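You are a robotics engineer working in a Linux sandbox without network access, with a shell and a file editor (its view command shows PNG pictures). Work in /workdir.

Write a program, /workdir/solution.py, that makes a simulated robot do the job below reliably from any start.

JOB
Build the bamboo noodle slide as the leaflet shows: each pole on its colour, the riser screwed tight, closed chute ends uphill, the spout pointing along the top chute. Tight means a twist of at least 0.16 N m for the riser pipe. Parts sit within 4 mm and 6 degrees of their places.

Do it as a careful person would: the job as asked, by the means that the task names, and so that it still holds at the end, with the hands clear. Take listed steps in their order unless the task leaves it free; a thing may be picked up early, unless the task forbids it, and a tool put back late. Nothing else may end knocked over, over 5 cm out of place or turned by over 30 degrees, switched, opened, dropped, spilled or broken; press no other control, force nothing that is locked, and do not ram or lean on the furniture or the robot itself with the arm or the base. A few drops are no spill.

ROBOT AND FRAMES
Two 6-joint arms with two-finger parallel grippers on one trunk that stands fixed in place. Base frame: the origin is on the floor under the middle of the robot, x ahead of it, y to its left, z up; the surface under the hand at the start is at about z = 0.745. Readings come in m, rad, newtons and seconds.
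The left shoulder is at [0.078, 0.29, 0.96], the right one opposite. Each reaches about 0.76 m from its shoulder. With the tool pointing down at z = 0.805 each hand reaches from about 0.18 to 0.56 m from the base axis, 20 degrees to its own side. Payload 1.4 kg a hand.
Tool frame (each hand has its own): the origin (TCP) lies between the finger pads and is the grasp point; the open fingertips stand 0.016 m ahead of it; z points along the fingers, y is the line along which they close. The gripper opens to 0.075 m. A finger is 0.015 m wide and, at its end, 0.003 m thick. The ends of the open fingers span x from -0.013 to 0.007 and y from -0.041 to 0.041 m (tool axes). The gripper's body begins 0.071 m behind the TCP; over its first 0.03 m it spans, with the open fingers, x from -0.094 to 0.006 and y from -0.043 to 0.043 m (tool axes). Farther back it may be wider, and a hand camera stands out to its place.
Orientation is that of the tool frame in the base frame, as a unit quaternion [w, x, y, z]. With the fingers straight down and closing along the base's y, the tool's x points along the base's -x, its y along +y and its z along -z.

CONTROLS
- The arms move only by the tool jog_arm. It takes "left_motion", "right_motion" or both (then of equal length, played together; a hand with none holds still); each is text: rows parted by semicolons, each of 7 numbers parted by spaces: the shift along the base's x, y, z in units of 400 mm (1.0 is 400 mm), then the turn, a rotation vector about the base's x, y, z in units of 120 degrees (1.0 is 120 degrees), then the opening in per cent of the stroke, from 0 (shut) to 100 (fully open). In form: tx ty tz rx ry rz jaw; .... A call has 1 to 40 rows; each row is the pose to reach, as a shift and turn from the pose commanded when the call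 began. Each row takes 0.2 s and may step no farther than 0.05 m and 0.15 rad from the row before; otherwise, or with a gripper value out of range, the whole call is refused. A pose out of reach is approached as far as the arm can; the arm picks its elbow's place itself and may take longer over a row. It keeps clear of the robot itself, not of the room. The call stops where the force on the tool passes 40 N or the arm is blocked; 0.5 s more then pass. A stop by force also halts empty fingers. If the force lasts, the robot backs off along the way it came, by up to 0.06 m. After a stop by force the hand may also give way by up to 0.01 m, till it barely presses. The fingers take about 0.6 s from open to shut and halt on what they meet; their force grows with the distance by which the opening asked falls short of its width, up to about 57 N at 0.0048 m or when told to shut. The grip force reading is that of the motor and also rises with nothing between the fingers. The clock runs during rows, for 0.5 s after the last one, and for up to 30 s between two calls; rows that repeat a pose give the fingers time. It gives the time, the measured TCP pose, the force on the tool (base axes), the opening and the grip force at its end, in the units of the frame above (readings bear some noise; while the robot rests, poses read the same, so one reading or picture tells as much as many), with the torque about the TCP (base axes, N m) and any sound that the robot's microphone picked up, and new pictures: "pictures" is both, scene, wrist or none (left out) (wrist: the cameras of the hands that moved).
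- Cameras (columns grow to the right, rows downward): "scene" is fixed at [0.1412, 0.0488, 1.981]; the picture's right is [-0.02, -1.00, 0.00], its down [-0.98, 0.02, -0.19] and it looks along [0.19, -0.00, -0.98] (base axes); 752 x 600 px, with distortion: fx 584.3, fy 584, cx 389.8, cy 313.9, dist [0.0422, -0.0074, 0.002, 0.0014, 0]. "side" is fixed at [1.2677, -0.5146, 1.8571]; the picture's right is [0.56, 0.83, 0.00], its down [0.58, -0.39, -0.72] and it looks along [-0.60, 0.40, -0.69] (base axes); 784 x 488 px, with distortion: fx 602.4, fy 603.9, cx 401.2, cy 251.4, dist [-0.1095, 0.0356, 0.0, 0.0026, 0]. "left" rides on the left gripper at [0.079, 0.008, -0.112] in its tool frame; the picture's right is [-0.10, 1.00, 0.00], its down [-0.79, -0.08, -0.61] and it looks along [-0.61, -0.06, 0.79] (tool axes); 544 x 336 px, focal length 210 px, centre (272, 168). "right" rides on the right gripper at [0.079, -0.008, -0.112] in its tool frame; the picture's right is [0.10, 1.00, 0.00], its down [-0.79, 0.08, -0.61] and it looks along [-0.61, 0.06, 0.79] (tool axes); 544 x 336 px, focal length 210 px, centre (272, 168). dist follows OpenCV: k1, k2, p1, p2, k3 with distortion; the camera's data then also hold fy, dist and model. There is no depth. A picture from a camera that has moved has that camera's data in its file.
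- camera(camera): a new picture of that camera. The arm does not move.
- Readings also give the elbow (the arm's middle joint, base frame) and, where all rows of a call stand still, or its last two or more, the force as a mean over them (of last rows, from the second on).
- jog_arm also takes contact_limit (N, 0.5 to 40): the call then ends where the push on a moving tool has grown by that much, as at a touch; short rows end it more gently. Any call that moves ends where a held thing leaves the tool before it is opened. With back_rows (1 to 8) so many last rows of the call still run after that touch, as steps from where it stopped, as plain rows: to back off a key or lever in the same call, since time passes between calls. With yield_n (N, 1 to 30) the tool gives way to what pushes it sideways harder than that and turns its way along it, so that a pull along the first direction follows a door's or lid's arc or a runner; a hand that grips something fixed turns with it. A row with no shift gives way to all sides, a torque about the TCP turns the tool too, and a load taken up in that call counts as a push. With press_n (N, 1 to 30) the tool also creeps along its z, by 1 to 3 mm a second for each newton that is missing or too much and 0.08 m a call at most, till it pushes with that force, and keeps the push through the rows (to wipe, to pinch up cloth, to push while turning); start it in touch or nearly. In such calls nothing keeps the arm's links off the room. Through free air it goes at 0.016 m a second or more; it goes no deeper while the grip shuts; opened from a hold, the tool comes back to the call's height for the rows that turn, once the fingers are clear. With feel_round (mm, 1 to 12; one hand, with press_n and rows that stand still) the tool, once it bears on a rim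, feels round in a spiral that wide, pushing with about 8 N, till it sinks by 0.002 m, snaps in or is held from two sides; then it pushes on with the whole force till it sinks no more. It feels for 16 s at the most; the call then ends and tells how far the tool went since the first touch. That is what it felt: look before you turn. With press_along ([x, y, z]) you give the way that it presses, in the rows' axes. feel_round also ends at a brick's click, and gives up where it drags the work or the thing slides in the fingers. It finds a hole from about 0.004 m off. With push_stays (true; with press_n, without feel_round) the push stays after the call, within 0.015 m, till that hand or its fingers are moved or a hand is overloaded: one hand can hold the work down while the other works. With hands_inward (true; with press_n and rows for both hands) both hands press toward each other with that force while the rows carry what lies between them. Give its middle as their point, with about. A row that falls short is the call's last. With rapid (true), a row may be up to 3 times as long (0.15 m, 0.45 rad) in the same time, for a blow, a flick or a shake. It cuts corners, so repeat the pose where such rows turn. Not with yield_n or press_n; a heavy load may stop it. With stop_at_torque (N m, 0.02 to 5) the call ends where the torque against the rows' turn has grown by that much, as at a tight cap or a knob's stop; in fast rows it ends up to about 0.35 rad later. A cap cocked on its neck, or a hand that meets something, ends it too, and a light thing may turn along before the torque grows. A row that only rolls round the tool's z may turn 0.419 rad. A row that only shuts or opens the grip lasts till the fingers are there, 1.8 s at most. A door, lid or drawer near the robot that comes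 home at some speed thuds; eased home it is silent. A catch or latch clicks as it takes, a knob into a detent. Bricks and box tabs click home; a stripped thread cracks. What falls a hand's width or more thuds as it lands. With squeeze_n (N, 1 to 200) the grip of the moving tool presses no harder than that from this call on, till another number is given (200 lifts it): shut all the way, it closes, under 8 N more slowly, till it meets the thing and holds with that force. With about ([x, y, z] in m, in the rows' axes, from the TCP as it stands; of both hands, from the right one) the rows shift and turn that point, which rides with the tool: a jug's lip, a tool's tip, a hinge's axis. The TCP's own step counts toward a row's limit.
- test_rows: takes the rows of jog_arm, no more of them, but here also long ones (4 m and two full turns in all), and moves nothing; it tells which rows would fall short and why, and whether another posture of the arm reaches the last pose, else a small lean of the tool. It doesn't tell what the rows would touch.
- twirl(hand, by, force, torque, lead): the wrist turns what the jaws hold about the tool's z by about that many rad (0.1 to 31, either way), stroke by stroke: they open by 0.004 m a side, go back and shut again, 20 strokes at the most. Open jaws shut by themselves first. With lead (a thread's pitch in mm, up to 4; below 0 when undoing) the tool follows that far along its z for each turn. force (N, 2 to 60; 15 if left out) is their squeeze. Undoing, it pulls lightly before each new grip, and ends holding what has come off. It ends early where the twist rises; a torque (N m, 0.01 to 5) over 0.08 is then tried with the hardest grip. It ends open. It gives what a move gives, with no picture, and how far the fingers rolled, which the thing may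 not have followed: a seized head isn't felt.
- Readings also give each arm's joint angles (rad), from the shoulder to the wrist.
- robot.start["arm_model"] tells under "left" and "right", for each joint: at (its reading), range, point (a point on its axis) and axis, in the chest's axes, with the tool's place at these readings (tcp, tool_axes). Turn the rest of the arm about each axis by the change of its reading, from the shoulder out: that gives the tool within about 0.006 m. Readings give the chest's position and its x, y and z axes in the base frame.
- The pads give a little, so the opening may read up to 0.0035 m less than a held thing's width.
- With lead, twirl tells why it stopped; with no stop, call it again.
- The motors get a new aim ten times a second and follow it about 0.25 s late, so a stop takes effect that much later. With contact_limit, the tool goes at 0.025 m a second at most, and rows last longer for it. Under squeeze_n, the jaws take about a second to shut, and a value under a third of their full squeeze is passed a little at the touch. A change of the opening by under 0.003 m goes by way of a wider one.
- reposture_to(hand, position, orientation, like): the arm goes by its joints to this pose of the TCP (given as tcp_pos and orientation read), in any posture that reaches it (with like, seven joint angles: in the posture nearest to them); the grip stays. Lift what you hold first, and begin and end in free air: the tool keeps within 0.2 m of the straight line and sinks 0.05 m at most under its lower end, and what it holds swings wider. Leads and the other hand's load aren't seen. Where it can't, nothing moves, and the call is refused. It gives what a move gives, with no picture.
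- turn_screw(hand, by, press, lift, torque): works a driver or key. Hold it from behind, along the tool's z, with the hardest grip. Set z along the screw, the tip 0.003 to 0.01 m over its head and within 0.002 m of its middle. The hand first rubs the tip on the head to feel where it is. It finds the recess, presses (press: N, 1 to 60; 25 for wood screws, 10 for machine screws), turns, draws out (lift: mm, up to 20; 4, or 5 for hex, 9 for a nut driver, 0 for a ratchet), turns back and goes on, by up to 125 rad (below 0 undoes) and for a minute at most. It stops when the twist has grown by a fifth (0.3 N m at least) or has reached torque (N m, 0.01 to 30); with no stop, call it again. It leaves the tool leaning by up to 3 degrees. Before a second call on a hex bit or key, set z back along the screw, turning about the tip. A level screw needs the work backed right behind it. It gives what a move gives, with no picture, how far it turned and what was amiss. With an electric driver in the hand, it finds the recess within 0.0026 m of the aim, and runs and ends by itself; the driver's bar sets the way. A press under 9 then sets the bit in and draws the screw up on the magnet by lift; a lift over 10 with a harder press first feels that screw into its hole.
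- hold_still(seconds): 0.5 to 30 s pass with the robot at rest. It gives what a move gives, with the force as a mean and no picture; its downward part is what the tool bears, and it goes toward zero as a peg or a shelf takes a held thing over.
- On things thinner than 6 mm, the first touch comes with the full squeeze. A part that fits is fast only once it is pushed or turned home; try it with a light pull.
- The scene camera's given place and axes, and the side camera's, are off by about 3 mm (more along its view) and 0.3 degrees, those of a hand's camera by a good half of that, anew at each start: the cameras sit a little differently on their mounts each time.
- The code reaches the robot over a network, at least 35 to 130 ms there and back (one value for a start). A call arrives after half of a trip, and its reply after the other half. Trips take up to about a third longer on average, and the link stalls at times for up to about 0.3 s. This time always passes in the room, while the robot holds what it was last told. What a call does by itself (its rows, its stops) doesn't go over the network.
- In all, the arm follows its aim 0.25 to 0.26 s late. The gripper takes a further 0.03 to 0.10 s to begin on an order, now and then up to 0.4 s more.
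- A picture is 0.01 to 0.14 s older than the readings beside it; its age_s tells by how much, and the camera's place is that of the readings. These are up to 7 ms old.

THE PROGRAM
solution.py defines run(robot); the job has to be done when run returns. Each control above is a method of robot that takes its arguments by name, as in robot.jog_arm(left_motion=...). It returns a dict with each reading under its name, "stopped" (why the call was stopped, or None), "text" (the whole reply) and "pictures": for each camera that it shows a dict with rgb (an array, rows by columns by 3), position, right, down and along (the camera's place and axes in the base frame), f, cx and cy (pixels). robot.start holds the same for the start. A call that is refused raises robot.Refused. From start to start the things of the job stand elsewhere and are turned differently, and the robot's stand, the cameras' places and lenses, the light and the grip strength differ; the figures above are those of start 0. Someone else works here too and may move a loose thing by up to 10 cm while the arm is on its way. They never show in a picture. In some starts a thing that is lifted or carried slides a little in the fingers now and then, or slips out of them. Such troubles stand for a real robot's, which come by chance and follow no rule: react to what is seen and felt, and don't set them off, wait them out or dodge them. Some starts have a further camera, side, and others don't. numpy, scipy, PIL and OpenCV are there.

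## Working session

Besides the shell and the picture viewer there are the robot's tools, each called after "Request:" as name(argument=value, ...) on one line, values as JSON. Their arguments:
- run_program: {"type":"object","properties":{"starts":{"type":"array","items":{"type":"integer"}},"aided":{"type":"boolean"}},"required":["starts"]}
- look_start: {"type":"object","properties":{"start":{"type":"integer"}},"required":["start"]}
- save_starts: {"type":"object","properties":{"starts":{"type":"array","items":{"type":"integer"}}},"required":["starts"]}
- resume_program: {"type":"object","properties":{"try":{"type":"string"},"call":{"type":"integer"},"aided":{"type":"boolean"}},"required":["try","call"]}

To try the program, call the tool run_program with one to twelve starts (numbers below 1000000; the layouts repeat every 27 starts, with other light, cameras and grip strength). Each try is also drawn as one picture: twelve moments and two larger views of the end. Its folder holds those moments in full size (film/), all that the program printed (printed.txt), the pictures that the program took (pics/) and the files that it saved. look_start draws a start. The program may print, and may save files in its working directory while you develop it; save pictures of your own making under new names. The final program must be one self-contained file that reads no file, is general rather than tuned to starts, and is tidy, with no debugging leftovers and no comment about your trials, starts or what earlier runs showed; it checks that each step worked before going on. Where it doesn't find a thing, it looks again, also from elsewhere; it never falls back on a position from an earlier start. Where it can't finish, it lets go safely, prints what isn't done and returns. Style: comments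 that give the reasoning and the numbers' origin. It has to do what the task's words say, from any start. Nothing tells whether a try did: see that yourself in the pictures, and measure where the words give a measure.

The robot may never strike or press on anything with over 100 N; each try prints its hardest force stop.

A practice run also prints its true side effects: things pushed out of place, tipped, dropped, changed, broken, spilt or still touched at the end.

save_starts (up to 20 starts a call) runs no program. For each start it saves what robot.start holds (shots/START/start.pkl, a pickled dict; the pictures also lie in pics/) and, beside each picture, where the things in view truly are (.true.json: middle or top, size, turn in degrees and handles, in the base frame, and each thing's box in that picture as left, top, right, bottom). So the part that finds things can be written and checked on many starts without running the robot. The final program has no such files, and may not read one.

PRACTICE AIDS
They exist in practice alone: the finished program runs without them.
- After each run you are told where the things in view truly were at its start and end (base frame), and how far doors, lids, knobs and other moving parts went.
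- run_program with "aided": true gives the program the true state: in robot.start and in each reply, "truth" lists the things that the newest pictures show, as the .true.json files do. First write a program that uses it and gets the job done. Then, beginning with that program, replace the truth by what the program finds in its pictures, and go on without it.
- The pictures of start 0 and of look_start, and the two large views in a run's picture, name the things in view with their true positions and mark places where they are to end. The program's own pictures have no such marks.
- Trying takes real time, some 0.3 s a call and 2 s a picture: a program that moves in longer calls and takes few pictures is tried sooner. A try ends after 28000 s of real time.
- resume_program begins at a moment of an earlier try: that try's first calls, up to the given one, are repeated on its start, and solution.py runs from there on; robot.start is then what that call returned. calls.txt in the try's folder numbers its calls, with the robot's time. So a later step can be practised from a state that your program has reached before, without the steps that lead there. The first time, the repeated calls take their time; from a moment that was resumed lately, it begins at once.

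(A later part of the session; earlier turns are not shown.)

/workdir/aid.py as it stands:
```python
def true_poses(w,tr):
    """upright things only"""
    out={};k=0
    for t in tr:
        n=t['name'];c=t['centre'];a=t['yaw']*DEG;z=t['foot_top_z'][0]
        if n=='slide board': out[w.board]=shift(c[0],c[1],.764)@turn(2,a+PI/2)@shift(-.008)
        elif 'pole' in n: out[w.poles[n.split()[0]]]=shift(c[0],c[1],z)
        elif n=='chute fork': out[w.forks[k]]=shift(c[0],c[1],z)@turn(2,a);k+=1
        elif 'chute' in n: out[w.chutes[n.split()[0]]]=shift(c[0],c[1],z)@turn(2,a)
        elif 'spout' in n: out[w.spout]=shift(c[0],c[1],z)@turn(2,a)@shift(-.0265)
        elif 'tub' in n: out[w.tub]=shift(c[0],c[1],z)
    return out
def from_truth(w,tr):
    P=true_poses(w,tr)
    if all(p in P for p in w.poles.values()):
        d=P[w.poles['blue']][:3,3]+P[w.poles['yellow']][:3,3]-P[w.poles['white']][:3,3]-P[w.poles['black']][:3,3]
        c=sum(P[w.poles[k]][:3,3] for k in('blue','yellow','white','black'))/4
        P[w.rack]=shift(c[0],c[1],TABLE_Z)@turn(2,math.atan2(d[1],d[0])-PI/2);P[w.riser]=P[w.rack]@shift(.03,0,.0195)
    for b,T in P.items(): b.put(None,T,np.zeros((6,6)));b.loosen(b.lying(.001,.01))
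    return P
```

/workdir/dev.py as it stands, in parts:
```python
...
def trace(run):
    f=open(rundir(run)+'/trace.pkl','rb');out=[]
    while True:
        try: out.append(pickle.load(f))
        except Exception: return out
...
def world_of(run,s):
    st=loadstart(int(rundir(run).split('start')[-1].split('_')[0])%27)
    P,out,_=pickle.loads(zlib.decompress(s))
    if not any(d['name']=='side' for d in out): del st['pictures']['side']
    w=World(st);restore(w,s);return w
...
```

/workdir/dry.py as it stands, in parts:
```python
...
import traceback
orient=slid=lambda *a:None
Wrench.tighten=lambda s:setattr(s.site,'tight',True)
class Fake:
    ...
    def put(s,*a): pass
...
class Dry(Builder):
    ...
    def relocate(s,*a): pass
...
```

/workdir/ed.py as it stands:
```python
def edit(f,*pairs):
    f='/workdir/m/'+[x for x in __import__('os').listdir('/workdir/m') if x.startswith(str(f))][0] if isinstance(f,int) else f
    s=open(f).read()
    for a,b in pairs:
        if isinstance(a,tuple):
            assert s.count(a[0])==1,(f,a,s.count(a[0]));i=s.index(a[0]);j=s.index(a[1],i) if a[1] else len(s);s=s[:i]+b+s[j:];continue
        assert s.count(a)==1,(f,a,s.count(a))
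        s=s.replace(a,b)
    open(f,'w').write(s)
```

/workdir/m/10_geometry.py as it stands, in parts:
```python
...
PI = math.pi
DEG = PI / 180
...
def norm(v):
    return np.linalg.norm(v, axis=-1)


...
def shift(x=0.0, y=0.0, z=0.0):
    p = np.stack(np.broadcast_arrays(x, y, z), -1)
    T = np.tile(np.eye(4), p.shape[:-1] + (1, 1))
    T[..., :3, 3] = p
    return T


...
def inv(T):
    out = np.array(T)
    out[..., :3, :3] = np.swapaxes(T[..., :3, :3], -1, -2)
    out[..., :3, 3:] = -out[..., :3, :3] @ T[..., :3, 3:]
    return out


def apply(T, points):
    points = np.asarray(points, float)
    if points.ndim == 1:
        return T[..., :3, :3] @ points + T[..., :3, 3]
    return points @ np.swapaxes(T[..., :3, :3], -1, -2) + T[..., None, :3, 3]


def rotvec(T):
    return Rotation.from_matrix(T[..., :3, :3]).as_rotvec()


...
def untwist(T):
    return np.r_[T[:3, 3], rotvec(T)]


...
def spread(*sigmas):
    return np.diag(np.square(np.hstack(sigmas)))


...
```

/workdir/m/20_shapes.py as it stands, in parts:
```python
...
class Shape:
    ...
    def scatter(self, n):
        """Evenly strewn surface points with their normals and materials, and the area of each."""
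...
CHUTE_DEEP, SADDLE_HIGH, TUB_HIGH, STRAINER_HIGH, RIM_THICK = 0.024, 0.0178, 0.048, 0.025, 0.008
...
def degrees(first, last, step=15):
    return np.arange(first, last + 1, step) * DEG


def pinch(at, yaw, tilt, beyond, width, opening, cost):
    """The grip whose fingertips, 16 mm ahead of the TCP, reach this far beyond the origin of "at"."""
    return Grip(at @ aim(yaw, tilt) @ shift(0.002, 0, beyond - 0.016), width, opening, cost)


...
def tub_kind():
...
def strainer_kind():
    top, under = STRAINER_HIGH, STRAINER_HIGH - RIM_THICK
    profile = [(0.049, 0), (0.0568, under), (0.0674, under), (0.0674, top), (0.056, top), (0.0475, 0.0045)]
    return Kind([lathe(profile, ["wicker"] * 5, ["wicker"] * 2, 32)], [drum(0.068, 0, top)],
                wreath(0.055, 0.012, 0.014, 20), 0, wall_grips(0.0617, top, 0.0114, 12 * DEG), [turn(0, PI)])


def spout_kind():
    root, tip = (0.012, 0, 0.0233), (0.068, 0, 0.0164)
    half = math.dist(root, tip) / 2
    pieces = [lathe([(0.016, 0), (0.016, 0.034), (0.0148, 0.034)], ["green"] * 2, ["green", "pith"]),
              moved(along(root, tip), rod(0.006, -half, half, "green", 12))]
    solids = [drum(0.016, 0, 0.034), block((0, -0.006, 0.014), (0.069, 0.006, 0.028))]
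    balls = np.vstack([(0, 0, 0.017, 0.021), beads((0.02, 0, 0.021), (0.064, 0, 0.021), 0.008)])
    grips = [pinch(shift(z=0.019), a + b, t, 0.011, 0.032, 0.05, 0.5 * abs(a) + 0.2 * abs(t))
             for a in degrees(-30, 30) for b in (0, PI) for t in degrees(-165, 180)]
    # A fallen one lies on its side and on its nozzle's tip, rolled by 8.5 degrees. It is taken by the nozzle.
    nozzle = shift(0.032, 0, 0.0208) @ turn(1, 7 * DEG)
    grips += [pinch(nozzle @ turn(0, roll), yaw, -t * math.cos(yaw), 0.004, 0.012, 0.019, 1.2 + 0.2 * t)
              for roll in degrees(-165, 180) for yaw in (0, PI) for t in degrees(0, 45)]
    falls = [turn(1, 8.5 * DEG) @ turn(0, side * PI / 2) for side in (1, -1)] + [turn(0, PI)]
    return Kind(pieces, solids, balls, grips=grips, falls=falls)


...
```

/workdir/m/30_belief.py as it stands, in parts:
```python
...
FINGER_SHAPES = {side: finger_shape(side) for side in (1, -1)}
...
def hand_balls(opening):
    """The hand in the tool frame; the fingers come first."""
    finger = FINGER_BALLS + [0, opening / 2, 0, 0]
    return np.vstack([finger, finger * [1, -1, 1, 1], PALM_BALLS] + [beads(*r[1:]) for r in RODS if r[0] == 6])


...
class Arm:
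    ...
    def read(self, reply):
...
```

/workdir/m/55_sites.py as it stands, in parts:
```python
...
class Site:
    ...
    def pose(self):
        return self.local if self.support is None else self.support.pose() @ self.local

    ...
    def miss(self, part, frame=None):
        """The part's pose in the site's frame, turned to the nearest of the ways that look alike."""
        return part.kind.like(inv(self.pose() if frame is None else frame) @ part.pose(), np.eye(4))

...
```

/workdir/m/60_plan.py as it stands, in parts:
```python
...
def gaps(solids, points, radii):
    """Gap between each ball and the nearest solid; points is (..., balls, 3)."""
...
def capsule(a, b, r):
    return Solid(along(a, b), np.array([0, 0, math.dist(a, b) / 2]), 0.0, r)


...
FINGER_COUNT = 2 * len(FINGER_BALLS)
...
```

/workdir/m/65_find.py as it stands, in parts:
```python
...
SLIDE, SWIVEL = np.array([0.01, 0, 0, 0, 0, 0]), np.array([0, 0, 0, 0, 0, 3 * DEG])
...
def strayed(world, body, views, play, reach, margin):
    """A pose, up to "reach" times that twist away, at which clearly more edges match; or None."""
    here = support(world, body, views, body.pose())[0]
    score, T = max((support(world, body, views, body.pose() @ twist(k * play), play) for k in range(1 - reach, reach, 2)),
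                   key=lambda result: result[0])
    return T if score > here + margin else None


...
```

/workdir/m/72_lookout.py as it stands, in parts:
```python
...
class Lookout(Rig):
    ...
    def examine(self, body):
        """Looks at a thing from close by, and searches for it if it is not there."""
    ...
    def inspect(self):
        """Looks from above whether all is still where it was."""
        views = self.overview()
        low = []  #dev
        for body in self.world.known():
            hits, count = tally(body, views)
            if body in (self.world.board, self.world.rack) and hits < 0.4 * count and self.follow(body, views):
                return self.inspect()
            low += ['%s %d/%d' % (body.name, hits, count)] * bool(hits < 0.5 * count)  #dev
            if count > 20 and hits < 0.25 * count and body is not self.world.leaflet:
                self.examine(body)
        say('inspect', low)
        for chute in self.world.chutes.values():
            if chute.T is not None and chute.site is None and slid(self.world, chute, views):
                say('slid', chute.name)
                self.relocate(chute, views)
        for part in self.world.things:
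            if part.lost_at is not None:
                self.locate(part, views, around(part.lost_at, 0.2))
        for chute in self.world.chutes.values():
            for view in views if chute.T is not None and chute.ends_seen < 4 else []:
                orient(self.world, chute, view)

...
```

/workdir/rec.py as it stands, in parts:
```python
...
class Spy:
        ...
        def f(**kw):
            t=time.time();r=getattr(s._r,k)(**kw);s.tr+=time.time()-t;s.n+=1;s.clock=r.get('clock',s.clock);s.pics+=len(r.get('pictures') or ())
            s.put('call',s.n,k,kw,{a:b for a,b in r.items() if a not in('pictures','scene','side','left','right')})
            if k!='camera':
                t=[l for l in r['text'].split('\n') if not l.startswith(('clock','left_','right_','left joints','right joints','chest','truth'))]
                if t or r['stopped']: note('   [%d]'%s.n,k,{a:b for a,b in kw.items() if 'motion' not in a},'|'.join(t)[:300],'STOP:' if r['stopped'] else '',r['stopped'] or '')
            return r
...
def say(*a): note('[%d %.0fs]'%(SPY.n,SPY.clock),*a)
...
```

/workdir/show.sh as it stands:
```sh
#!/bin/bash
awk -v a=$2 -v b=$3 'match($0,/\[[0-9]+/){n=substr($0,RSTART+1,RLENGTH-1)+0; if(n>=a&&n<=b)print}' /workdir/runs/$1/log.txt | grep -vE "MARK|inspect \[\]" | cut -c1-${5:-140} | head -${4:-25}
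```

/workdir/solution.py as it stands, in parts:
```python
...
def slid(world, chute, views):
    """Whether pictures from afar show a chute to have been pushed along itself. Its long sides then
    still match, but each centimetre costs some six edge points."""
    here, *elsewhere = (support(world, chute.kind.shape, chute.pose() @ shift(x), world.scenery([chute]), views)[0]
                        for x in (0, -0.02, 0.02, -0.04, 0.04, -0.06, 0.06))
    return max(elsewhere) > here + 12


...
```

```bash
cd /workdir; cat > e.py <<'E'
exec(open('ed.py').read())
edit(72,(("        for chute in self.world.chutes.values():\n            if chute.T is not None and chute.site is None and slid(","        for part in self.world.things:\n            if part.lost_at"),
'''        # A chute that has slid lengthwise, or a part that a touch has turned on its pin, still matches
        # with most of its edges.
        for chute in self.world.chutes.values():
            if chute.T is not None and chute.site is None and strayed(self.world, chute, views, SLIDE, 7, 12) is not None:
                say('slid', chute.name)
                self.relocate(chute, views)
        for part in (*self.world.forks, self.world.spout):
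            T = strayed(self.world, part, views, SWIVEL, 7, 5) if part.site else None
            if T is not None:
                say('swivelled', part.name, part.parent.name, untwist(inv(part.pose()) @ T)[5] / DEG)
                part.put(part.parent, T, spread(0.001, 0.001, 0.0003, 0.008, 0.008, 0.04))
                self.examine(part)
                say(' then', part.site and rotvec(part.site.miss(part)) / DEG)
'''))
edit(20,('''             for a in degrees(-30, 30) for b in (0, PI) for t in degrees(-165, 180)]
''','''             for a in degrees(-30, 30) for b in (0, PI) for t in degrees(-165, 180)]
    # Fingers that shut on the nozzle as well would turn the spout between their pads.
    fingers = hand_balls(0.032)[:FINGER_COUNT]
    grips = [g for g in grips if gaps([capsule(root, tip, 0.006)], apply(g.T, fingers[:, :3]), fingers[:, 3]).min() > 0.002]
'''))
E
python3 e.py; sed -i 's/orient=slid=/orient=strayed=/' dry.py
cat > e7.py <<'E'
exec(open('dev.py').read())
k=spout_kind()
keep=[g.T for g in k.grips]
for a in degrees(-30,30):
  for b in (0,PI):
    print('%4d %3d'%(a/DEG,b/DEG),''.join('x' if any(np.allclose(pinch(shift(z=0.019), a + b, t, 0.011,0,0,0).T,T) for T in keep) else '.' for t in degrees(-75,90)))
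E
python3 e7.py
export OMP_NUM_THREADS=1
(python3 dry.py 10 0 2 4 6 8 12 14 16 18 20 22 24 26 > v/d1.txt 2>&1 &) ; (python3 dry.py 1 3 5 7 9 11 13 15 17 19 21 23 25 > v/d2.txt 2>&1 &) ; sleep 200; cat v/d1.txt v/d2.txt
```

```text
 -29   0 ......xxxxxx
 -29 180 xxxxxxxx....
 -14   0 ...xxxxxxxxx
 -14 180 xxxxxxxxxx..
   0   0 xxxxxxxxxxxx
   0 180 xxxxxxxxxxxx
  14   0 ...xxxxxxxxx
  14 180 xxxxxxxxxx..
  29   0 ......xxxxxx
  29 180 xxxxxxxx....
10 47s cpu, 384 calls 1070 s sim 306 pics, 19 transfers left: [] []
0 53s cpu, 371 calls 1030 s sim 299 pics, 20 transfers left: [] []
2 41s cpu, 410 calls 1103 s sim 320 pics, 20 transfers left: [] []
4 51s cpu, 386 calls 1043 s sim 306 pics, 21 transfers left: [] []
1 51s cpu, 437 calls 1150 s sim 334 pics, 21 transfers left: [] []
3 60s cpu, 386 calls 1042 s sim 306 pics, 21 transfers left: [] []
5 58s cpu, 410 calls 1088 s sim 320 pics, 20 transfers left: [] []
```

```bash
cd /workdir; for s in 54 56 57 59 60 63 64 67 68 70; do echo "== $s"; grep -h TROUBLE runs/024_start$s/log.txt | cut -c1-100; done
```

```text
== 54
== 56
== 57
[148 269s] TROUBLE the riser does not go in
== 59
[618 1077s] TROUBLE no hand can bring the fork to its place
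[621 1087s] TROUBLE no hand can bring the fork to its place
[629 1101s] TROUBLE no hand can bring the fork to its place
== 60
== 63
[760 1311s] TROUBLE the short chute has left the fingers
== 64
[624 1103s] TROUBLE the hand does not get to the tub
[636 1129s] TROUBLE the hand does not get to the tub
[677 1201s] TROUBLE the hand does not get to the tub
[689 1228s] TROUBLE the hand does not get to the tub
[701 1254s] TROUBLE the hand does not get to the tub
[714 1282s] TROUBLE the hand does not get to the tub
[843 1509s] TROUBLE the short chute does not lie well in the fingers
== 67
[601 1059s] TROUBLE the hand does not get to the fork
== 68
[614 1145s] TROUBLE the hand does not get to the tub
[627 1173s] TROUBLE the hand does not get to the tub
== 70
```

```bash
cd /workdir; ./show.sh 024_start64 608 760 60 170; echo; ./show.sh 024_start68 598 660 30 170
```

```text
[611 1069s] RESULT fork site [ 0.1641 -0.5203  0.312 ] [ 0.0216 -0.2452 -0.0678] [126.9989 145.    ] True
[615 1086s] PLAN tub left direct 0.71 [ 0.0023 -0.063   0.0439] [-0.5    0.    -0.866] 0.006
[617 1095s] pregrasp tub [78.2164 94.    ] [-0.0001 -0.0005  0.0001  0.001   0.0009 -0.    ]
[623 1101s] at [ 0.0037 -0.0007 -0.0035 -0.0003  0.0129 -0.0004] [ 0.2 -0.2  4.9]
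[624 1103s] TROUBLE the hand does not get to the tub
[627 1112s] inspect ['blue pole 6/13']
[627 1112s] PLAN tub left direct 0.74 [ 0.0023 -0.063   0.0439] [-0.5    0.    -0.866] 0.006
[629 1121s] pregrasp tub [ 86.2593 107.    ] [ 0.0008 -0.0002  0.      0.001   0.0003  0.    ]
[635 1127s] at [ 0.0047 -0.0001 -0.0037 -0.0035  0.0178 -0.002 ] [-1.2  2.4  3.9]
[636 1129s] TROUBLE the hand does not get to the tub
[639 1137s] inspect ['blue pole 6/13']
[639 1137s] PLAN tub left direct 0.88 [-0.002  0.063  0.044] [ 0.  0. -1.] 0.006
[642 1149s] pregrasp tub [ 72.3567 106.    ] [-0.0001  0.0006  0.0001 -0.0022 -0.0018  0.    ]
[646 1153s] at [ 0.0007 -0.      0.0013 -0.0008  0.0029 -0.0007] [0.2 0.3 1.2]
[648 1156s]  shove 0.0 0.0023 [ 2.3603 -0.0056 -1.132 ] [-0.0938  0.0536 -0.2061] [-2.7  3.2 -0.3]
[649 1157s]  shove 0.0 0.0053 [ 5.3553 -1.5572 -1.3154] [-0.3467  0.1229 -0.1909] [-3.1  5.4  0.8]
[650 1158s]  shove 0.0 0.0082 [ 8.2979 -1.8764 -0.6916] [-0.5149  0.1965 -0.3589] [-1.6  2.1  0.6]
[651 1159s]  shove 0.0 0.0114 [11.4908 -1.6884 -0.7595] [-0.4472  0.2094 -0.4227] [-2.6  2.9  0.3]
[652 1160s]  shove 0.0 0.0135 [13.596  -0.7408 -0.6361] [-0.4689  0.3172 -0.3916] [-2.8  3.6  1. ]
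[653 1160s]  shove 0.0 0.0156 [15.6339 -0.3792 -0.3587] [-0.3916  0.507  -0.3821] [-2.   2.5 -0.1]
[654 1162s]  shove 0.0 0.0176 [17.6675 -0.9126 -0.3521] [-0.3649  0.5174 -0.4288] [-1.9  3.1  0.6]
[655 1162s]  shove 0.0 0.0198 [19.8939 -0.8524 -0.4261] [-0.3426  0.5279 -0.4802] [-1.8  3.2 -0.4]
[656 1163s]  shove 0.0 0.0216 [21.623  -0.3214 -0.3444] [-0.3903  0.551  -0.4909] [-2.   2.2  1.2]
[657 1165s]  shove 1.5 0.0324 [32.4623 -1.1718 -0.1061] [-0.4073 -0.7064 -0.1549] [-2.2  2.9 -0.1]
[658 1166s]  shove 1.5 0.0419 [41.9677 -1.8047 -0.3178] [-0.5483 -0.7954 -0.1923] [-1.5  2.3  0.6]
[664 1170s] SHOVED tub [ 84.7077 242.    ] [ 0.2461 -0.157   0.7461] 1.9719e-06
[664 1170s] refit tub 84.7076 242.0 (0.5199, 0.5597, 0.7429) [-0.0002  0.0006 -0.0001 -0.0008 -0.0005  0.0189]
[664 1170s] grounded [ 0.      0.0006 -0.0001 -0.0008 -0.0005 -0.    ]
[667 1182s] inspect ['blue pole 5/13']
[667 1182s] PLAN tub left direct 1.05 [ 0.0023 -0.063   0.0439] [-0.5    0.    -0.866] 0.006
[670 1193s] pregrasp tub [128.4181 152.    ] [ 0.     -0.0007  0.0001  0.0017  0.001  -0.    ]
[676 1199s] at [ 0.0037 -0.0004 -0.0042  0.0048  0.0138 -0.0016] [ 5.  -4.7  3.7]
[677 1201s] TROUBLE the hand does not get to the tub
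[680 1210s] inspect ['blue pole 5/13']
[680 1210s] PLAN tub left direct 1.65 [ 0.0023 -0.063   0.0439] [-0.5    0.    -0.866] 0.006
[682 1220s] pregrasp tub [140.3971 165.    ] [ 0.0004 -0.0001  0.0001  0.0009  0.0012  0.    ]
[688 1226s] at [ 0.0045 -0.0002 -0.0034  0.0067  0.0195  0.0046] [ 1.5 -1.2  5.2]
[689 1228s] TROUBLE the hand does not get to the tub
[692 1236s] inspect ['blue pole 4/12']
[692 1236s] PLAN tub left direct 0.81 [ 0.0023 -0.063   0.0439] [-0.5    0.    -0.866] 0.006
[694 1246s] pregrasp tub [136.3886 164.    ] [ 0.0004 -0.0001  0.     -0.0001  0.0006  0.    ]
[700 1252s] at [ 0.0044  0.     -0.0037 -0.001   0.0178 -0.0036] [ 2.6 -2.8  5.5]
[701 1254s] TROUBLE the hand does not get to the tub
[705 1264s] inspect ['blue pole 4/12']
[705 1264s] PLAN tub left direct 1.35 [ 0.0023 -0.063   0.0439] [-0.5    0.    -0.866] 0.006
[707 1274s] pregrasp tub [140.2652 162.    ] [ 0.0003 -0.0001  0.      0.0005  0.0012 -0.    ]
[713 1280s] at [ 0.0042 -0.0001 -0.0038 -0.0001  0.0126 -0.0008] [ 0.9 -0.5  4.2]
[714 1282s] TROUBLE the hand does not get to the tub
[718 1293s] inspect ['blue pole 4/12']
[718 1293s] PLAN tub left direct 1.28 [-0.0071  0.063   0.0402] [ 0.7071  0.     -0.7071] 0.006
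[721 1304s] pregrasp tub [443.5919 534.    ] [ 0.0011  0.0003 -0.     -0.001  -0.0056 -0.    ]
[727 1310s] at [ 0.0012 -0.001   0.0008  0.0041 -0.     -0.0035] [-0.8  1.5  0.3]
[728 1312s] shut 0.0048 0.006 [-3.29  4.08  0.13]
[730 1314s] load tub [ 0.0039 -0.     -0.0042 -0.0041 -0.0149  0.0041] [427.8059 591.    ] 0.0048
[730 1314s] then direct 0.18
[735 1326s] load tub [ 0.0037  0.0001 -0.0037 -0.0074 -0.0138  0.0073] [542.5404 689.    ] 0.0048
[736 1329s] watch 14 [0.0006] 0.0008
[739 1337s] load tub [ 0.0037  0.0001 -0.0036 -0.0079 -0.0145  0.0078] [579.4829 800.    ] 0.0048
[743 1340s]  step [ 0.8307 -0.8043  4.9155]
[744 1341s]  step [ 0.0777 -0.4119  2.7082]

[600 1112s] SHOVED tub [ 76.6479 242.    ] [ 0.2457 -0.1532  0.7458] 7.2370e-06
[600 1112s] refit tub 76.6479 242.0 (0.5856, 0.4662, 0.7287) [-0.0032  0.0057 -0.0001  0.0003  0.0014 -0.0309]
[600 1112s] grounded [-0.0032  0.0057 -0.0001  0.0003  0.0014 -0.    ]
[604 1126s] inspect ['red pole 6/19']
[604 1126s] PLAN tub left direct 0.48 [ 0.0023 -0.063   0.0439] [-0.5    0.    -0.866] 0.006
[607 1136s] pregrasp tub [141.4383 156.    ] [ 0.     -0.0007  0.0001 -0.      0.0003 -0.    ]
[613 1143s] at [ 0.0046 -0.0001 -0.0035 -0.      0.0147 -0.0011] [0.  1.6 5.1]
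[614 1145s] TROUBLE the hand does not get to the tub
[617 1154s] inspect ['red pole 6/19']
[617 1154s] PLAN tub left direct 0.62 [ 0.0023 -0.063   0.0439] [-0.5    0.    -0.866] 0.006
[620 1164s] pregrasp tub [148.5939 168.    ] [-0.     -0.0002  0.0001  0.0001  0.0003 -0.    ]
[626 1171s] at [ 0.0041 -0.001  -0.0036  0.0015  0.0139 -0.0016] [-1.   0.7  5. ]
[627 1173s] TROUBLE the hand does not get to the tub
[630 1182s] inspect ['red pole 7/19']
[630 1182s] PLAN tub left direct 0.90 [-0.002  0.063  0.044] [ 0.  0. -1.] 0.006
[633 1193s] pregrasp tub [119.3789 169.    ] [ 0.0001  0.0008 -0.0001 -0.0008 -0.0008 -0.    ]
[639 1200s] at [ 0.0011 -0.0001  0.0016  0.0017  0.0038 -0.0017] [-1.8  3.2 -0.2]
[640 1201s] shut 0.0046 0.006 [-3.22  5.36  0.24]
[642 1204s] load tub [-0.0053  0.0006 -0.0015  0.0036  0.0072  0.0001] [241.632 351.   ] 0.0046
[642 1204s] then direct 0.41
[647 1218s] load tub [-0.0058  0.0008 -0.0011  0.0017  0.0089  0.0001] [332.5105 431.    ] 0.0043
[648 1221s] watch 14 [0.0006] 0.0008
[652 1230s] load tub [-0.0059  0.0006 -0.0008  0.0019  0.0093  0.0001] [360.7673 447.    ] 0.0043
[656 1233s]  step [-1.1453 -1.2121  3.0743]
[657 1234s]  step [ 0.6218 -0.5136  3.2325]
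[657 1234s] hover [-0.0282  0.2535] [0.4416 0.3633 0.3034]
```

```bash
cd /workdir; cat > e7.py <<'E'
exec(open('dev.py').read())
for k,top,ri,ro in ((tub_kind(),TUB_HIGH,0.0608,0.0663),(strainer_kind(),STRAINER_HIGH,0.056,0.0674)):
  for g in k.grips[:6]:
    out=[]
    for op in (g.opening,g.width):
      for s in (1,-1):
        P=apply(g.T@shift(y=s*op/2),FINGER_SHAPES[s].scatter(20000)[0]);P=P[(P[:,2]<top+0.002)&(P[:,2]>top-.008)]
        r=norm(P[:,:2]); 
        if len(r): out.append(1e3*max(ri-r.max(),r.min()-ro))
    print(np.round(g.T[:3,2],2),np.round(out,1))
E
python3 e7.py; grep -h "PLAN tub\|PLAN strainer" runs/02[0-4]*/log.txt | sed 's/^\[[^]]*\] //' | awk '{$5="";$3="";print}' | sort | uniq -c | sort -rn | head -24; cat v/d1.txt v/d2.txt
```

```text
[-0.5   0.   -0.87] [ 11.7  -5.   -0.3 -11.3]
[-0.26  0.   -0.97] [11.7  5.4 -0.3 -5.2]
[ 0.  0. -1.] [11.7  9.5 -0.3 -1.8]
[ 0.26  0.   -0.97] [11.7 11.  -0.3 -0.6]
[ 0.5   0.   -0.87] [11.7  9.5 -0.3 -1.9]
[ 0.71  0.   -0.71] [11.7  6.4 -0.3 -4.5]
[-0.5  -0.18 -0.85] [10.7 10.  -1.5 -3.4]
[-0.26 -0.2  -0.94] [10.7 11.  -1.5 -1.5]
[ 0.   -0.21 -0.98] [10.7 11.2 -1.4 -0.9]
[ 0.26 -0.2  -0.94] [10.7 11.2 -1.5 -0.8]
[ 0.5  -0.18 -0.85] [10.7 11.3 -1.5 -1.1]
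[ 0.71 -0.15 -0.69] [10.7 10.7 -1.5 -1.7]
     17 PLAN strainer  direct  [-0.002 0.0634 0.0328] [ 0. -0.2079 -0.9781] 0.0114
     16 PLAN tub  direct  [-0.002 0.063 0.044] [ 0. 0. -1.] 0.006
     14 PLAN tub  direct  [-0.004 -0.063 0.0432] [ 0.2588 0. -0.9659] 0.006
      8 PLAN tub  direct  [ 0.0023 -0.063 0.0439] [-0.5 0. -0.866] 0.006
      5 PLAN strainer  direct  [0.0001 0.0634 0.0331] [-0.2588 -0.2008 -0.9448] 0.0114
      5 PLAN strainer  direct  [-0.004 0.0632 0.0321] [ 0.2588 -0.2008 -0.9448] 0.0114
      4 PLAN tub  direct  [-0.004 0.063 0.0432] [ 0.2588 0. -0.9659] 0.006
      1 PLAN tub  direct  [-0.0071 0.063 0.0402] [ 0.7071 0. -0.7071] 0.006
      1 PLAN tub  direct  [-0.0057 -0.063 0.0419] [ 0.5 0. -0.866] 0.006
      1 PLAN strainer  direct  [0.0023 0.0633 0.0328] [-0.5 -0.1801 -0.8471] 0.0114
      1 PLAN strainer  direct  [ 0.0023 -0.0633 0.0328] [-0.5 0.1801 -0.8471] 0.0114
10 47s cpu, 384 calls 1070 s sim 306 pics, 19 transfers left: [] []
0 53s cpu, 371 calls 1030 s sim 299 pics, 20 transfers left: [] []
2 41s cpu, 410 calls 1103 s sim 320 pics, 20 transfers left: [] []
4 51s cpu, 386 calls 1043 s sim 306 pics, 21 transfers left: [] []
1 51s cpu, 437 calls 1150 s sim 334 pics, 21 transfers left: [] []
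3 60s cpu, 386 calls 1042 s sim 306 pics, 21 transfers left: [] []
5 58s cpu, 410 calls 1088 s sim 320 pics, 20 transfers left: [] []
7 49s cpu, 373 calls 1007 s sim 299 pics, 20 transfers left: [] []
```

```bash
cd /workdir; ./show.sh 024_start57 105 200 50 150; echo; ./show.sh 024_start59 585 660 30 170; echo;  ./show.sh 024_start67 588 625 14 170
```

```text
[107 234s]  step [-0.3231  0.0519 17.1274]
[108 235s]  step [-0.7587  0.0936 16.0123]
[108 235s] hover [-0.0158 -0.0753] [0.7076 0.92   0.8984]
[109 237s]  first [ 1.647   2.9101 13.9329] [-0.1  1.3  1.1]
[112 238s] load riser [-0.0032  0.0005  0.0007  0.     -0.0152 -0.0032] [192.1743 277.    ] 0.0304
[116 241s]  step [-1.6185 -0.9145 16.9488]
[117 242s]  step [-0.9129 -0.1947 17.341 ]
[117 242s] hover [-0.0513 -0.0529] [0.7376 0.9271 0.9274]
[118 244s]  first [ 1.2829  2.6021 13.7496] [-1.2 -1.4  0.4]
[121 246s] load riser [-0.0028  0.0005  0.0005  0.     -0.0198 -0.0028] [195.1843 274.    ] 0.0304
[125 248s]  step [-0.1118  1.2137 22.0978]
[126 249s]  step [-0.8162 -0.1611 12.9247]
[126 249s] hover [0.084  0.0298] [0.7196 0.8814 0.907 ]
[127 251s]  first [ 1.5469  2.9694 10.1683] [0.2 0.6 1.5]
[130 253s] load riser [-0.0028  0.0006  0.0004  0.     -0.0123 -0.0026] [179.8228 267.    ] 0.0304
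[134 255s]  step [ 0.7285 -1.1797 18.7118]
[135 256s]  step [-1.2902  0.4996 16.6069]
[136 258s]  step [-0.7925  1.4132 17.5628]
[137 258s]  step [-0.3005  0.8605 14.797 ]
[137 258s] hover [-0.0644 -0.2578] [0.795  1.0316 0.9767]
[138 260s]  first [ 3.1503  5.6275 13.2266] [0.7 0.7 0.6]
[141 262s] load riser [-0.003   0.0006  0.0003  0.     -0.0159 -0.0037] [191.8741 265.    ] 0.0304
[145 264s]  step [-0.1842 -0.2645 19.1156]
[146 266s]  step [-0.4282  0.179  18.1088]
[146 266s] hover [-0.0642 -0.1165] [0.6934 0.891  0.8771]
[147 267s]  first [ 0.7871  1.4581 11.3905] [-0.2  0.4 -1. ]
[148 269s] TROUBLE the riser does not go in
[150 269s] then direct -0.00
[154 271s] load riser [-0.0023  0.0006  0.0004  0.     -0.0175 -0.0023] [148.7789 189.    ] 0.0304
[155 273s] watch 14 [0.0008] 0.0012
[158 276s] load riser [-0.002   0.0006 -0.0005  0.     -0.0168  0.0002] [209.2477 307.    ] 0.0304
[162 279s]  step [ 0.4421 -1.4394 13.9355]
[163 280s]  step [-0.2244  0.0578 13.1353]
[163 280s] hover [-0.0628  0.1115] [0.461  0.7901 0.7568]
[164 282s]  first [ 1.3511  3.5295 11.6886] [0.5 0.9 1.6]
[167 284s] load riser [-0.0015  0.0006 -0.0013  0.     -0.0137 -0.0006] [212.0227 323.    ] 0.0304
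[171 286s]  step [-1.1797  1.6562 18.6986]
[172 287s]  step [-1.2312  0.7306 15.0532]
[173 288s]  step [-1.5369 -0.9377 13.7522]
[174 290s]  step [-0.6206 -1.078  14.3419]
[174 290s] hover [0.0365 0.1346] [0.593  0.9257 0.8823]
[175 291s]  first [ 1.9114  2.5652 11.6131] [-0.3  1.6  0.8]
[178 293s] load riser [-0.0008  0.0006 -0.0015 -0.     -0.0102  0.0012] [211.4836 314.    ] 0.0304
[182 296s]  step [-0.015   1.6211 20.5066]
[183 297s]  step [-0.5744 -0.7088 15.2959]
[183 297s] hover [ 0.0846 -0.0836] [0.5759 0.8331 0.8516]
[184 299s]  first [0.2492 0.367  8.9012] [ 0.5  0.4 -0.9]
[189 305s] RESULT riser site [-0.0903 -0.5513  7.1112] [-0.0842 -0.6291 -0.0005] [162.7024 217.    ] True
[193 317s] sweep left 0.2247 45.0000 [ 70. -70.]
[198 326s] watch 14 [0.0005] 0.0005

[585 1026s] watch 14 [0.001] 0.0012
[589 1036s] load fork [ 0.0002 -0.0001 -0.0007 -0.0003  0.004  -0.0072] [102.76 131.  ] 0.0211
[593 1039s]  step [ 0.0974  0.1228 17.5614]
[594 1040s]  step [ 0.546   0.4855 14.1482]
[594 1040s] hover [-0.0466  0.0198] [0.4003 0.488  0.2959]
[595 1042s]  first [-0.3959  0.2479  2.1502] [-0.7  0.6  1.8]
[598 1044s] load fork [ 0.0002  0.     -0.0007  0.0005  0.0021 -0.0091] [107.0038 129.    ] 0.0211
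[598 1044s]  down [-0.283   0.0919  0.1275] [0.4 1.4 6.3]
[603 1049s] RESULT fork site [-0.112  -0.0757  0.129 ] [ 0.053  -0.0182  0.0421] [130.851 158.   ] True
[609 1065s] inspect ['fork 3/8']
[611 1065s]   fallen fork (0.0, 0.0, 0.0) (0.3036, 0.2515, 0.7382)
[615 1077s]   fallen fork (0.0, 0.0, 0.0) (0.2880, 0.2934, 0.5606)
[615 1077s] locate fork [ 0.6305 -0.0223  0.8652] 2 (0.2880, 0.2934, 0.5606) (array([0.6466, 0.0623, 0.8522]), array([0.1033, 0.1298, 0.9861]))
[618 1077s] TROUBLE no hand can bring the fork to its place
[621 1087s] inspect ['fork 17/36']
[621 1087s] TROUBLE no hand can bring the fork to its place
[625 1087s]   fallen fork (0.0, 0.0, 0.0) (0.1891, 0.4612, 0.4839)
[629 1101s]   fallen fork (0.0, 0.0, 0.0) (0.2059, 0.4264, 0.4249)
[629 1101s] locate fork [0.6357 0.1835 0.8866] 2 (0.2059, 0.4264, 0.4249) (array([0.6327, 0.1786, 0.8704]), array([-0.1524,  0.9856, -0.0736]))
[629 1101s] TROUBLE no hand can bring the fork to its place
[634 1110s] PLAN fork right direct 1.14 [-0.     -0.0045  0.0205] [ 0.      0.2588 -0.9659] 0.022
[636 1118s] pregrasp fork [57.8905 71.    ] [-0.0006  0.0003 -0.      0.0012  0.0006 -0.0077]
[642 1124s] at [ 0.0001 -0.0003  0.0016  0.0007  0.0019  0.0011] [ 1.6 -1.1  0. ]
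[643 1125s] shut 0.0214 0.022 [ 4.79 -0.98 -0.1 ]
[645 1127s] load fork [-0.0013 -0.     -0.0016  0.0038  0.0067  0.0183] [59.7323 76.    ] 0.0214
[645 1127s] then direct 0.35
[649 1135s] load fork [-0.0012 -0.0001 -0.0013 -0.0002  0.0214  0.0125] [64.6009 80.    ] 0.0214
[650 1137s] watch 14 [0.001] 0.0012
[654 1145s] load fork [-0.0014 -0.0001  0.0002 -0.0003  0.046   0.0087] [ 98.1182 119.    ] 0.0214
[658 1148s]  step [-0.0573 -0.0298 16.8808]

[588 1036s] RESULT fork station [-1.6934  3.4857 -0.4195] [ 0.0613 -0.0297  1.9677] [87.6479 91.    ] True
[592 1043s] PLAN fork right direct 0.77 [-0.     -0.0045  0.0205] [ 0.      0.2588 -0.9659] 0.022
[594 1050s] pregrasp fork [71.1193 73.    ] [ 0.0003  0.0002 -0.0001  0.003   0.0006  0.0045]
[600 1057s] at [ 0.0028 -0.0016  0.0038  0.0035  0.0082  0.0006] [-5.3 -1.  -0.6]
[601 1059s] TROUBLE the hand does not get to the fork
[604 1065s] PLAN fork right direct 0.87 [-0.     -0.0045  0.0205] [ 0.      0.2588 -0.9659] 0.022
[606 1072s] pregrasp fork [71.0917 76.    ] [-0.      0.0002  0.      0.0025 -0.0008  0.0029]
[612 1079s] at [ 0.0006 -0.0002  0.0017  0.0018 -0.0002 -0.0015] [ 1.2  0.7 -0.7]
[613 1080s] shut 0.0213 0.022 [2.72 1.58 0.04]
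[615 1082s] load fork [-0.0018 -0.0001 -0.001  -0.0004 -0.0017  0.0042] [69.8681 72.    ] 0.0213
[615 1082s] then direct 0.33
[619 1090s] load fork [-0.0017 -0.0001 -0.0013  0.0007 -0.0047  0.0037] [69.3241 82.    ] 0.0213
[620 1093s] watch 14 [0.0009] 0.0011
[624 1100s] load fork [-0.0018 -0.0001 -0.0009 -0.0007 -0.002   0.0032] [ 94.5913 105.    ] 0.0213
```

```bash
cd /workdir; grep -nE "missing|locate|fallen|hunt|examine|refit|inspect \['|PLAN fork" runs/024_start59/log.txt | cut -c1-170 | head -40; cat ov.py
```

```text
1:[29 68s] missing []
3:[31 68s] inspect ['fork 2/7']
21:[59 117s] inspect ['fork 0/7']
32:[80 159s] inspect ['fork 0/7']
41:[97 199s] refit spout 64.6551 122.0 (0.1594, 0.3814, 0.5007) [-0.0001  0.      0.0001  0.0002  0.0005 -0.0039]
43:[100 207s] inspect ['fork 1/7']
53:[120 252s] inspect ['fork 0/7']
69:[152 312s] inspect ['fork 0/7']
85:[270 520s] inspect ['fork 3/8']
104:[307 575s] inspect ['fork 2/8']
122:[345 635s] inspect ['fork 2/8']
140:[383 692s] inspect ['fork 2/8']
158:[421 760s] inspect ['fork 2/8']
176:[457 824s] inspect ['fork 2/8']
178:[457 824s] PLAN fork left direct 0.91 [-0.     -0.0067  0.0207] [ 0.     0.5   -0.866] 0.022
194:[495 884s] inspect ['fork 1/8']
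196:[495 884s] PLAN fork right direct 0.75 [-0.     -0.0057  0.0207] [ 0.      0.3827 -0.9239] 0.022
212:[533 949s] inspect ['fork 2/8']
214:[533 949s] PLAN fork right direct 0.66 [0.     0.0033 0.0227] [-0.    -0.5   -0.866] 0.022
230:[570 1002s] inspect ['fork 2/8']
232:[570 1002s] PLAN fork right direct 0.75 [-0.     -0.0045  0.0205] [ 0.      0.2588 -0.9659] 0.022
248:[609 1065s] inspect ['fork 3/8']
250:[611 1065s]   fallen fork (0.0, 0.0, 0.0) (0.3036, 0.2515, 0.7382)
251:[615 1077s]   fallen fork (0.0, 0.0, 0.0) (0.2880, 0.2934, 0.5606)
252:[615 1077s] MARK locate
253:[615 1077s] locate fork [ 0.6305 -0.0223  0.8652] 2 (0.2880, 0.2934, 0.5606) (array([0.6466, 0.0623, 0.8522]), array([0.1033, 0.1298, 0.9861]))
256:[621 1087s] inspect ['fork 17/36']
262:[625 1087s]   fallen fork (0.0, 0.0, 0.0) (0.1891, 0.4612, 0.4839)
263:[629 1101s]   fallen fork (0.0, 0.0, 0.0) (0.2059, 0.4264, 0.4249)
264:[629 1101s] MARK locate
265:[629 1101s] locate fork [0.6357 0.1835 0.8866] 2 (0.2059, 0.4264, 0.4249) (array([0.6327, 0.1786, 0.8704]), array([-0.1524,  0.9856, -0.0736]))
270:[634 1110s] PLAN fork right direct 1.14 [-0.     -0.0045  0.0205] [ 0.      0.2588 -0.9659] 0.022
286:[673 1173s] inspect ['red pole 15/39']
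288:[673 1173s] PLAN fork left direct 0.98 [-0.     -0.0045  0.0205] [ 0.      0.2588 -0.9659] 0.022
304:[708 1227s] inspect ['red pole 15/35']
321:[738 1268s] inspect ['red pole 14/35']
337:[773 1328s] inspect ['red pole 16/35']
344:[782 1342s] refit strainer 60.5219 169.0 (0.2215, 0.6115, 0.5180) [-0.0029 -0.0105 -0.0054 -0.1893  0.1489  0.0351]
347:[787 1352s] refit strainer 106.2379 225.0 (0.1925, 0.4031, 0.4728) [-0.0002 -0.0034 -0.0141  0.0055  0.1076 -0.0265]
350:[791 1366s] refit strainer 70.5192 297.0 (0.4357, 0.4386, 0.6816) [ 0.0008 -0.0027  0.0078 -0.1614 -0.0504  0.0157]
"""python3 ov.py run cols scale call... : overlays after the looks (call numbers, or a-b ranges; suffix :cam filter)"""
exec(open('dev.py').read())
run,cols,sc=sys.argv[1],int(sys.argv[2]),float(sys.argv[3]);L=[e for e in trace(run) if e[0]=='look'];ims=[]
for a in sys.argv[4:]:
    a,_,cam=a.partition(':');a,_,b=a.partition('-');b=b or a
    for e in L:
        if int(a)<=e[1]<=int(b) and (not cam or e[2] in cam.replace('w','left right')):
            w=world_of(run,e[4]);v=view_of(w,run,e);im=overlay(w,v,sc,'%d %s'%e[1:3])
            if e[2] in('left','right'): im=im[::-1,::-1].copy();cv2.putText(im,'%d %s'%e[1:3],(4,14),0,.5,(0,255,255),1)
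            ims.append(im)
sheet(ims,cols)
```

```bash
cd /workdir; cat > e7.py <<'E'
exec(open('dev.py').read())
run='024_start59'
for e in trace(run):
    if e[0]=='mark' and e[1] in (29,31,609,615,621,629,634):
        w=world_of(run,e[3]);print(e[1],e[2],[None if f.T is None else np.round(f.pose()[:3,3],3) for f in w.forks],w.leaflet.T[:3,3])
E
python3 e7.py; ./show.sh 024_start59 609 634 30 200; python3 ov.py 024_start59 2 1 31:scene 615:w 629:w
```

```text
29 surveyed [array([0.481, 0.044, 0.744]), array([ 0.349, -0.25 ,  0.745]), array([ 0.319, -0.395,  0.745]), array([ 0.394, -0.412,  0.745]), array([ 0.599, -0.136,  0.745])] [0.5816 0.0298 0.7473]
31 cycle [array([0.481, 0.044, 0.744]), array([ 0.349, -0.25 ,  0.745]), array([ 0.319, -0.395,  0.745]), array([ 0.394, -0.411,  0.745]), array([ 0.599, -0.136,  0.745])] [0.5811 0.0298 0.7476]
609 cycle [array([0.385, 0.144, 0.96 ]), array([ 0.301, -0.112,  0.884]), array([ 0.39 , -0.108,  0.894]), array([ 0.391, -0.024,  0.94 ]), array([ 0.598, -0.135,  0.745])] [0.5802 0.0304 0.7487]
615 locate [array([0.385, 0.144, 0.96 ]), array([ 0.301, -0.112,  0.884]), array([ 0.39 , -0.108,  0.894]), array([ 0.391, -0.024,  0.939]), None] [0.5802 0.0304 0.7487]
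621 cycle [array([0.385, 0.144, 0.96 ]), array([ 0.301, -0.112,  0.884]), array([ 0.39 , -0.108,  0.894]), array([ 0.391, -0.024,  0.939]), array([0.645, 0.059, 0.832])] [0.5802 0.0304 0.7487]
629 locate [array([0.385, 0.144, 0.96 ]), array([ 0.301, -0.112,  0.884]), array([ 0.39 , -0.108,  0.894]), array([ 0.391, -0.024,  0.939]), None] [0.5802 0.0305 0.7488]
[609 1065s] inspect ['fork 3/8']
[611 1065s]   fallen fork (0.0, 0.0, 0.0) (0.3036, 0.2515, 0.7382)
[615 1077s]   fallen fork (0.0, 0.0, 0.0) (0.2880, 0.2934, 0.5606)
[615 1077s] locate fork [ 0.6305 -0.0223  0.8652] 2 (0.2880, 0.2934, 0.5606) (array([0.6466, 0.0623, 0.8522]), array([0.1033, 0.1298, 0.9861]))
[618 1077s] TROUBLE no hand can bring the fork to its place
[621 1087s] inspect ['fork 17/36']
[621 1087s] TROUBLE no hand can bring the fork to its place
[625 1087s]   fallen fork (0.0, 0.0, 0.0) (0.1891, 0.4612, 0.4839)
[629 1101s]   fallen fork (0.0, 0.0, 0.0) (0.2059, 0.4264, 0.4249)
[629 1101s] locate fork [0.6357 0.1835 0.8866] 2 (0.2059, 0.4264, 0.4249) (array([0.6327, 0.1786, 0.8704]), array([-0.1524,  0.9856, -0.0736]))
[629 1101s] TROUBLE no hand can bring the fork to its place
[634 1110s] PLAN fork right direct 1.14 [-0.     -0.0045  0.0205] [ 0.      0.2588 -0.9659] 0.022
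```

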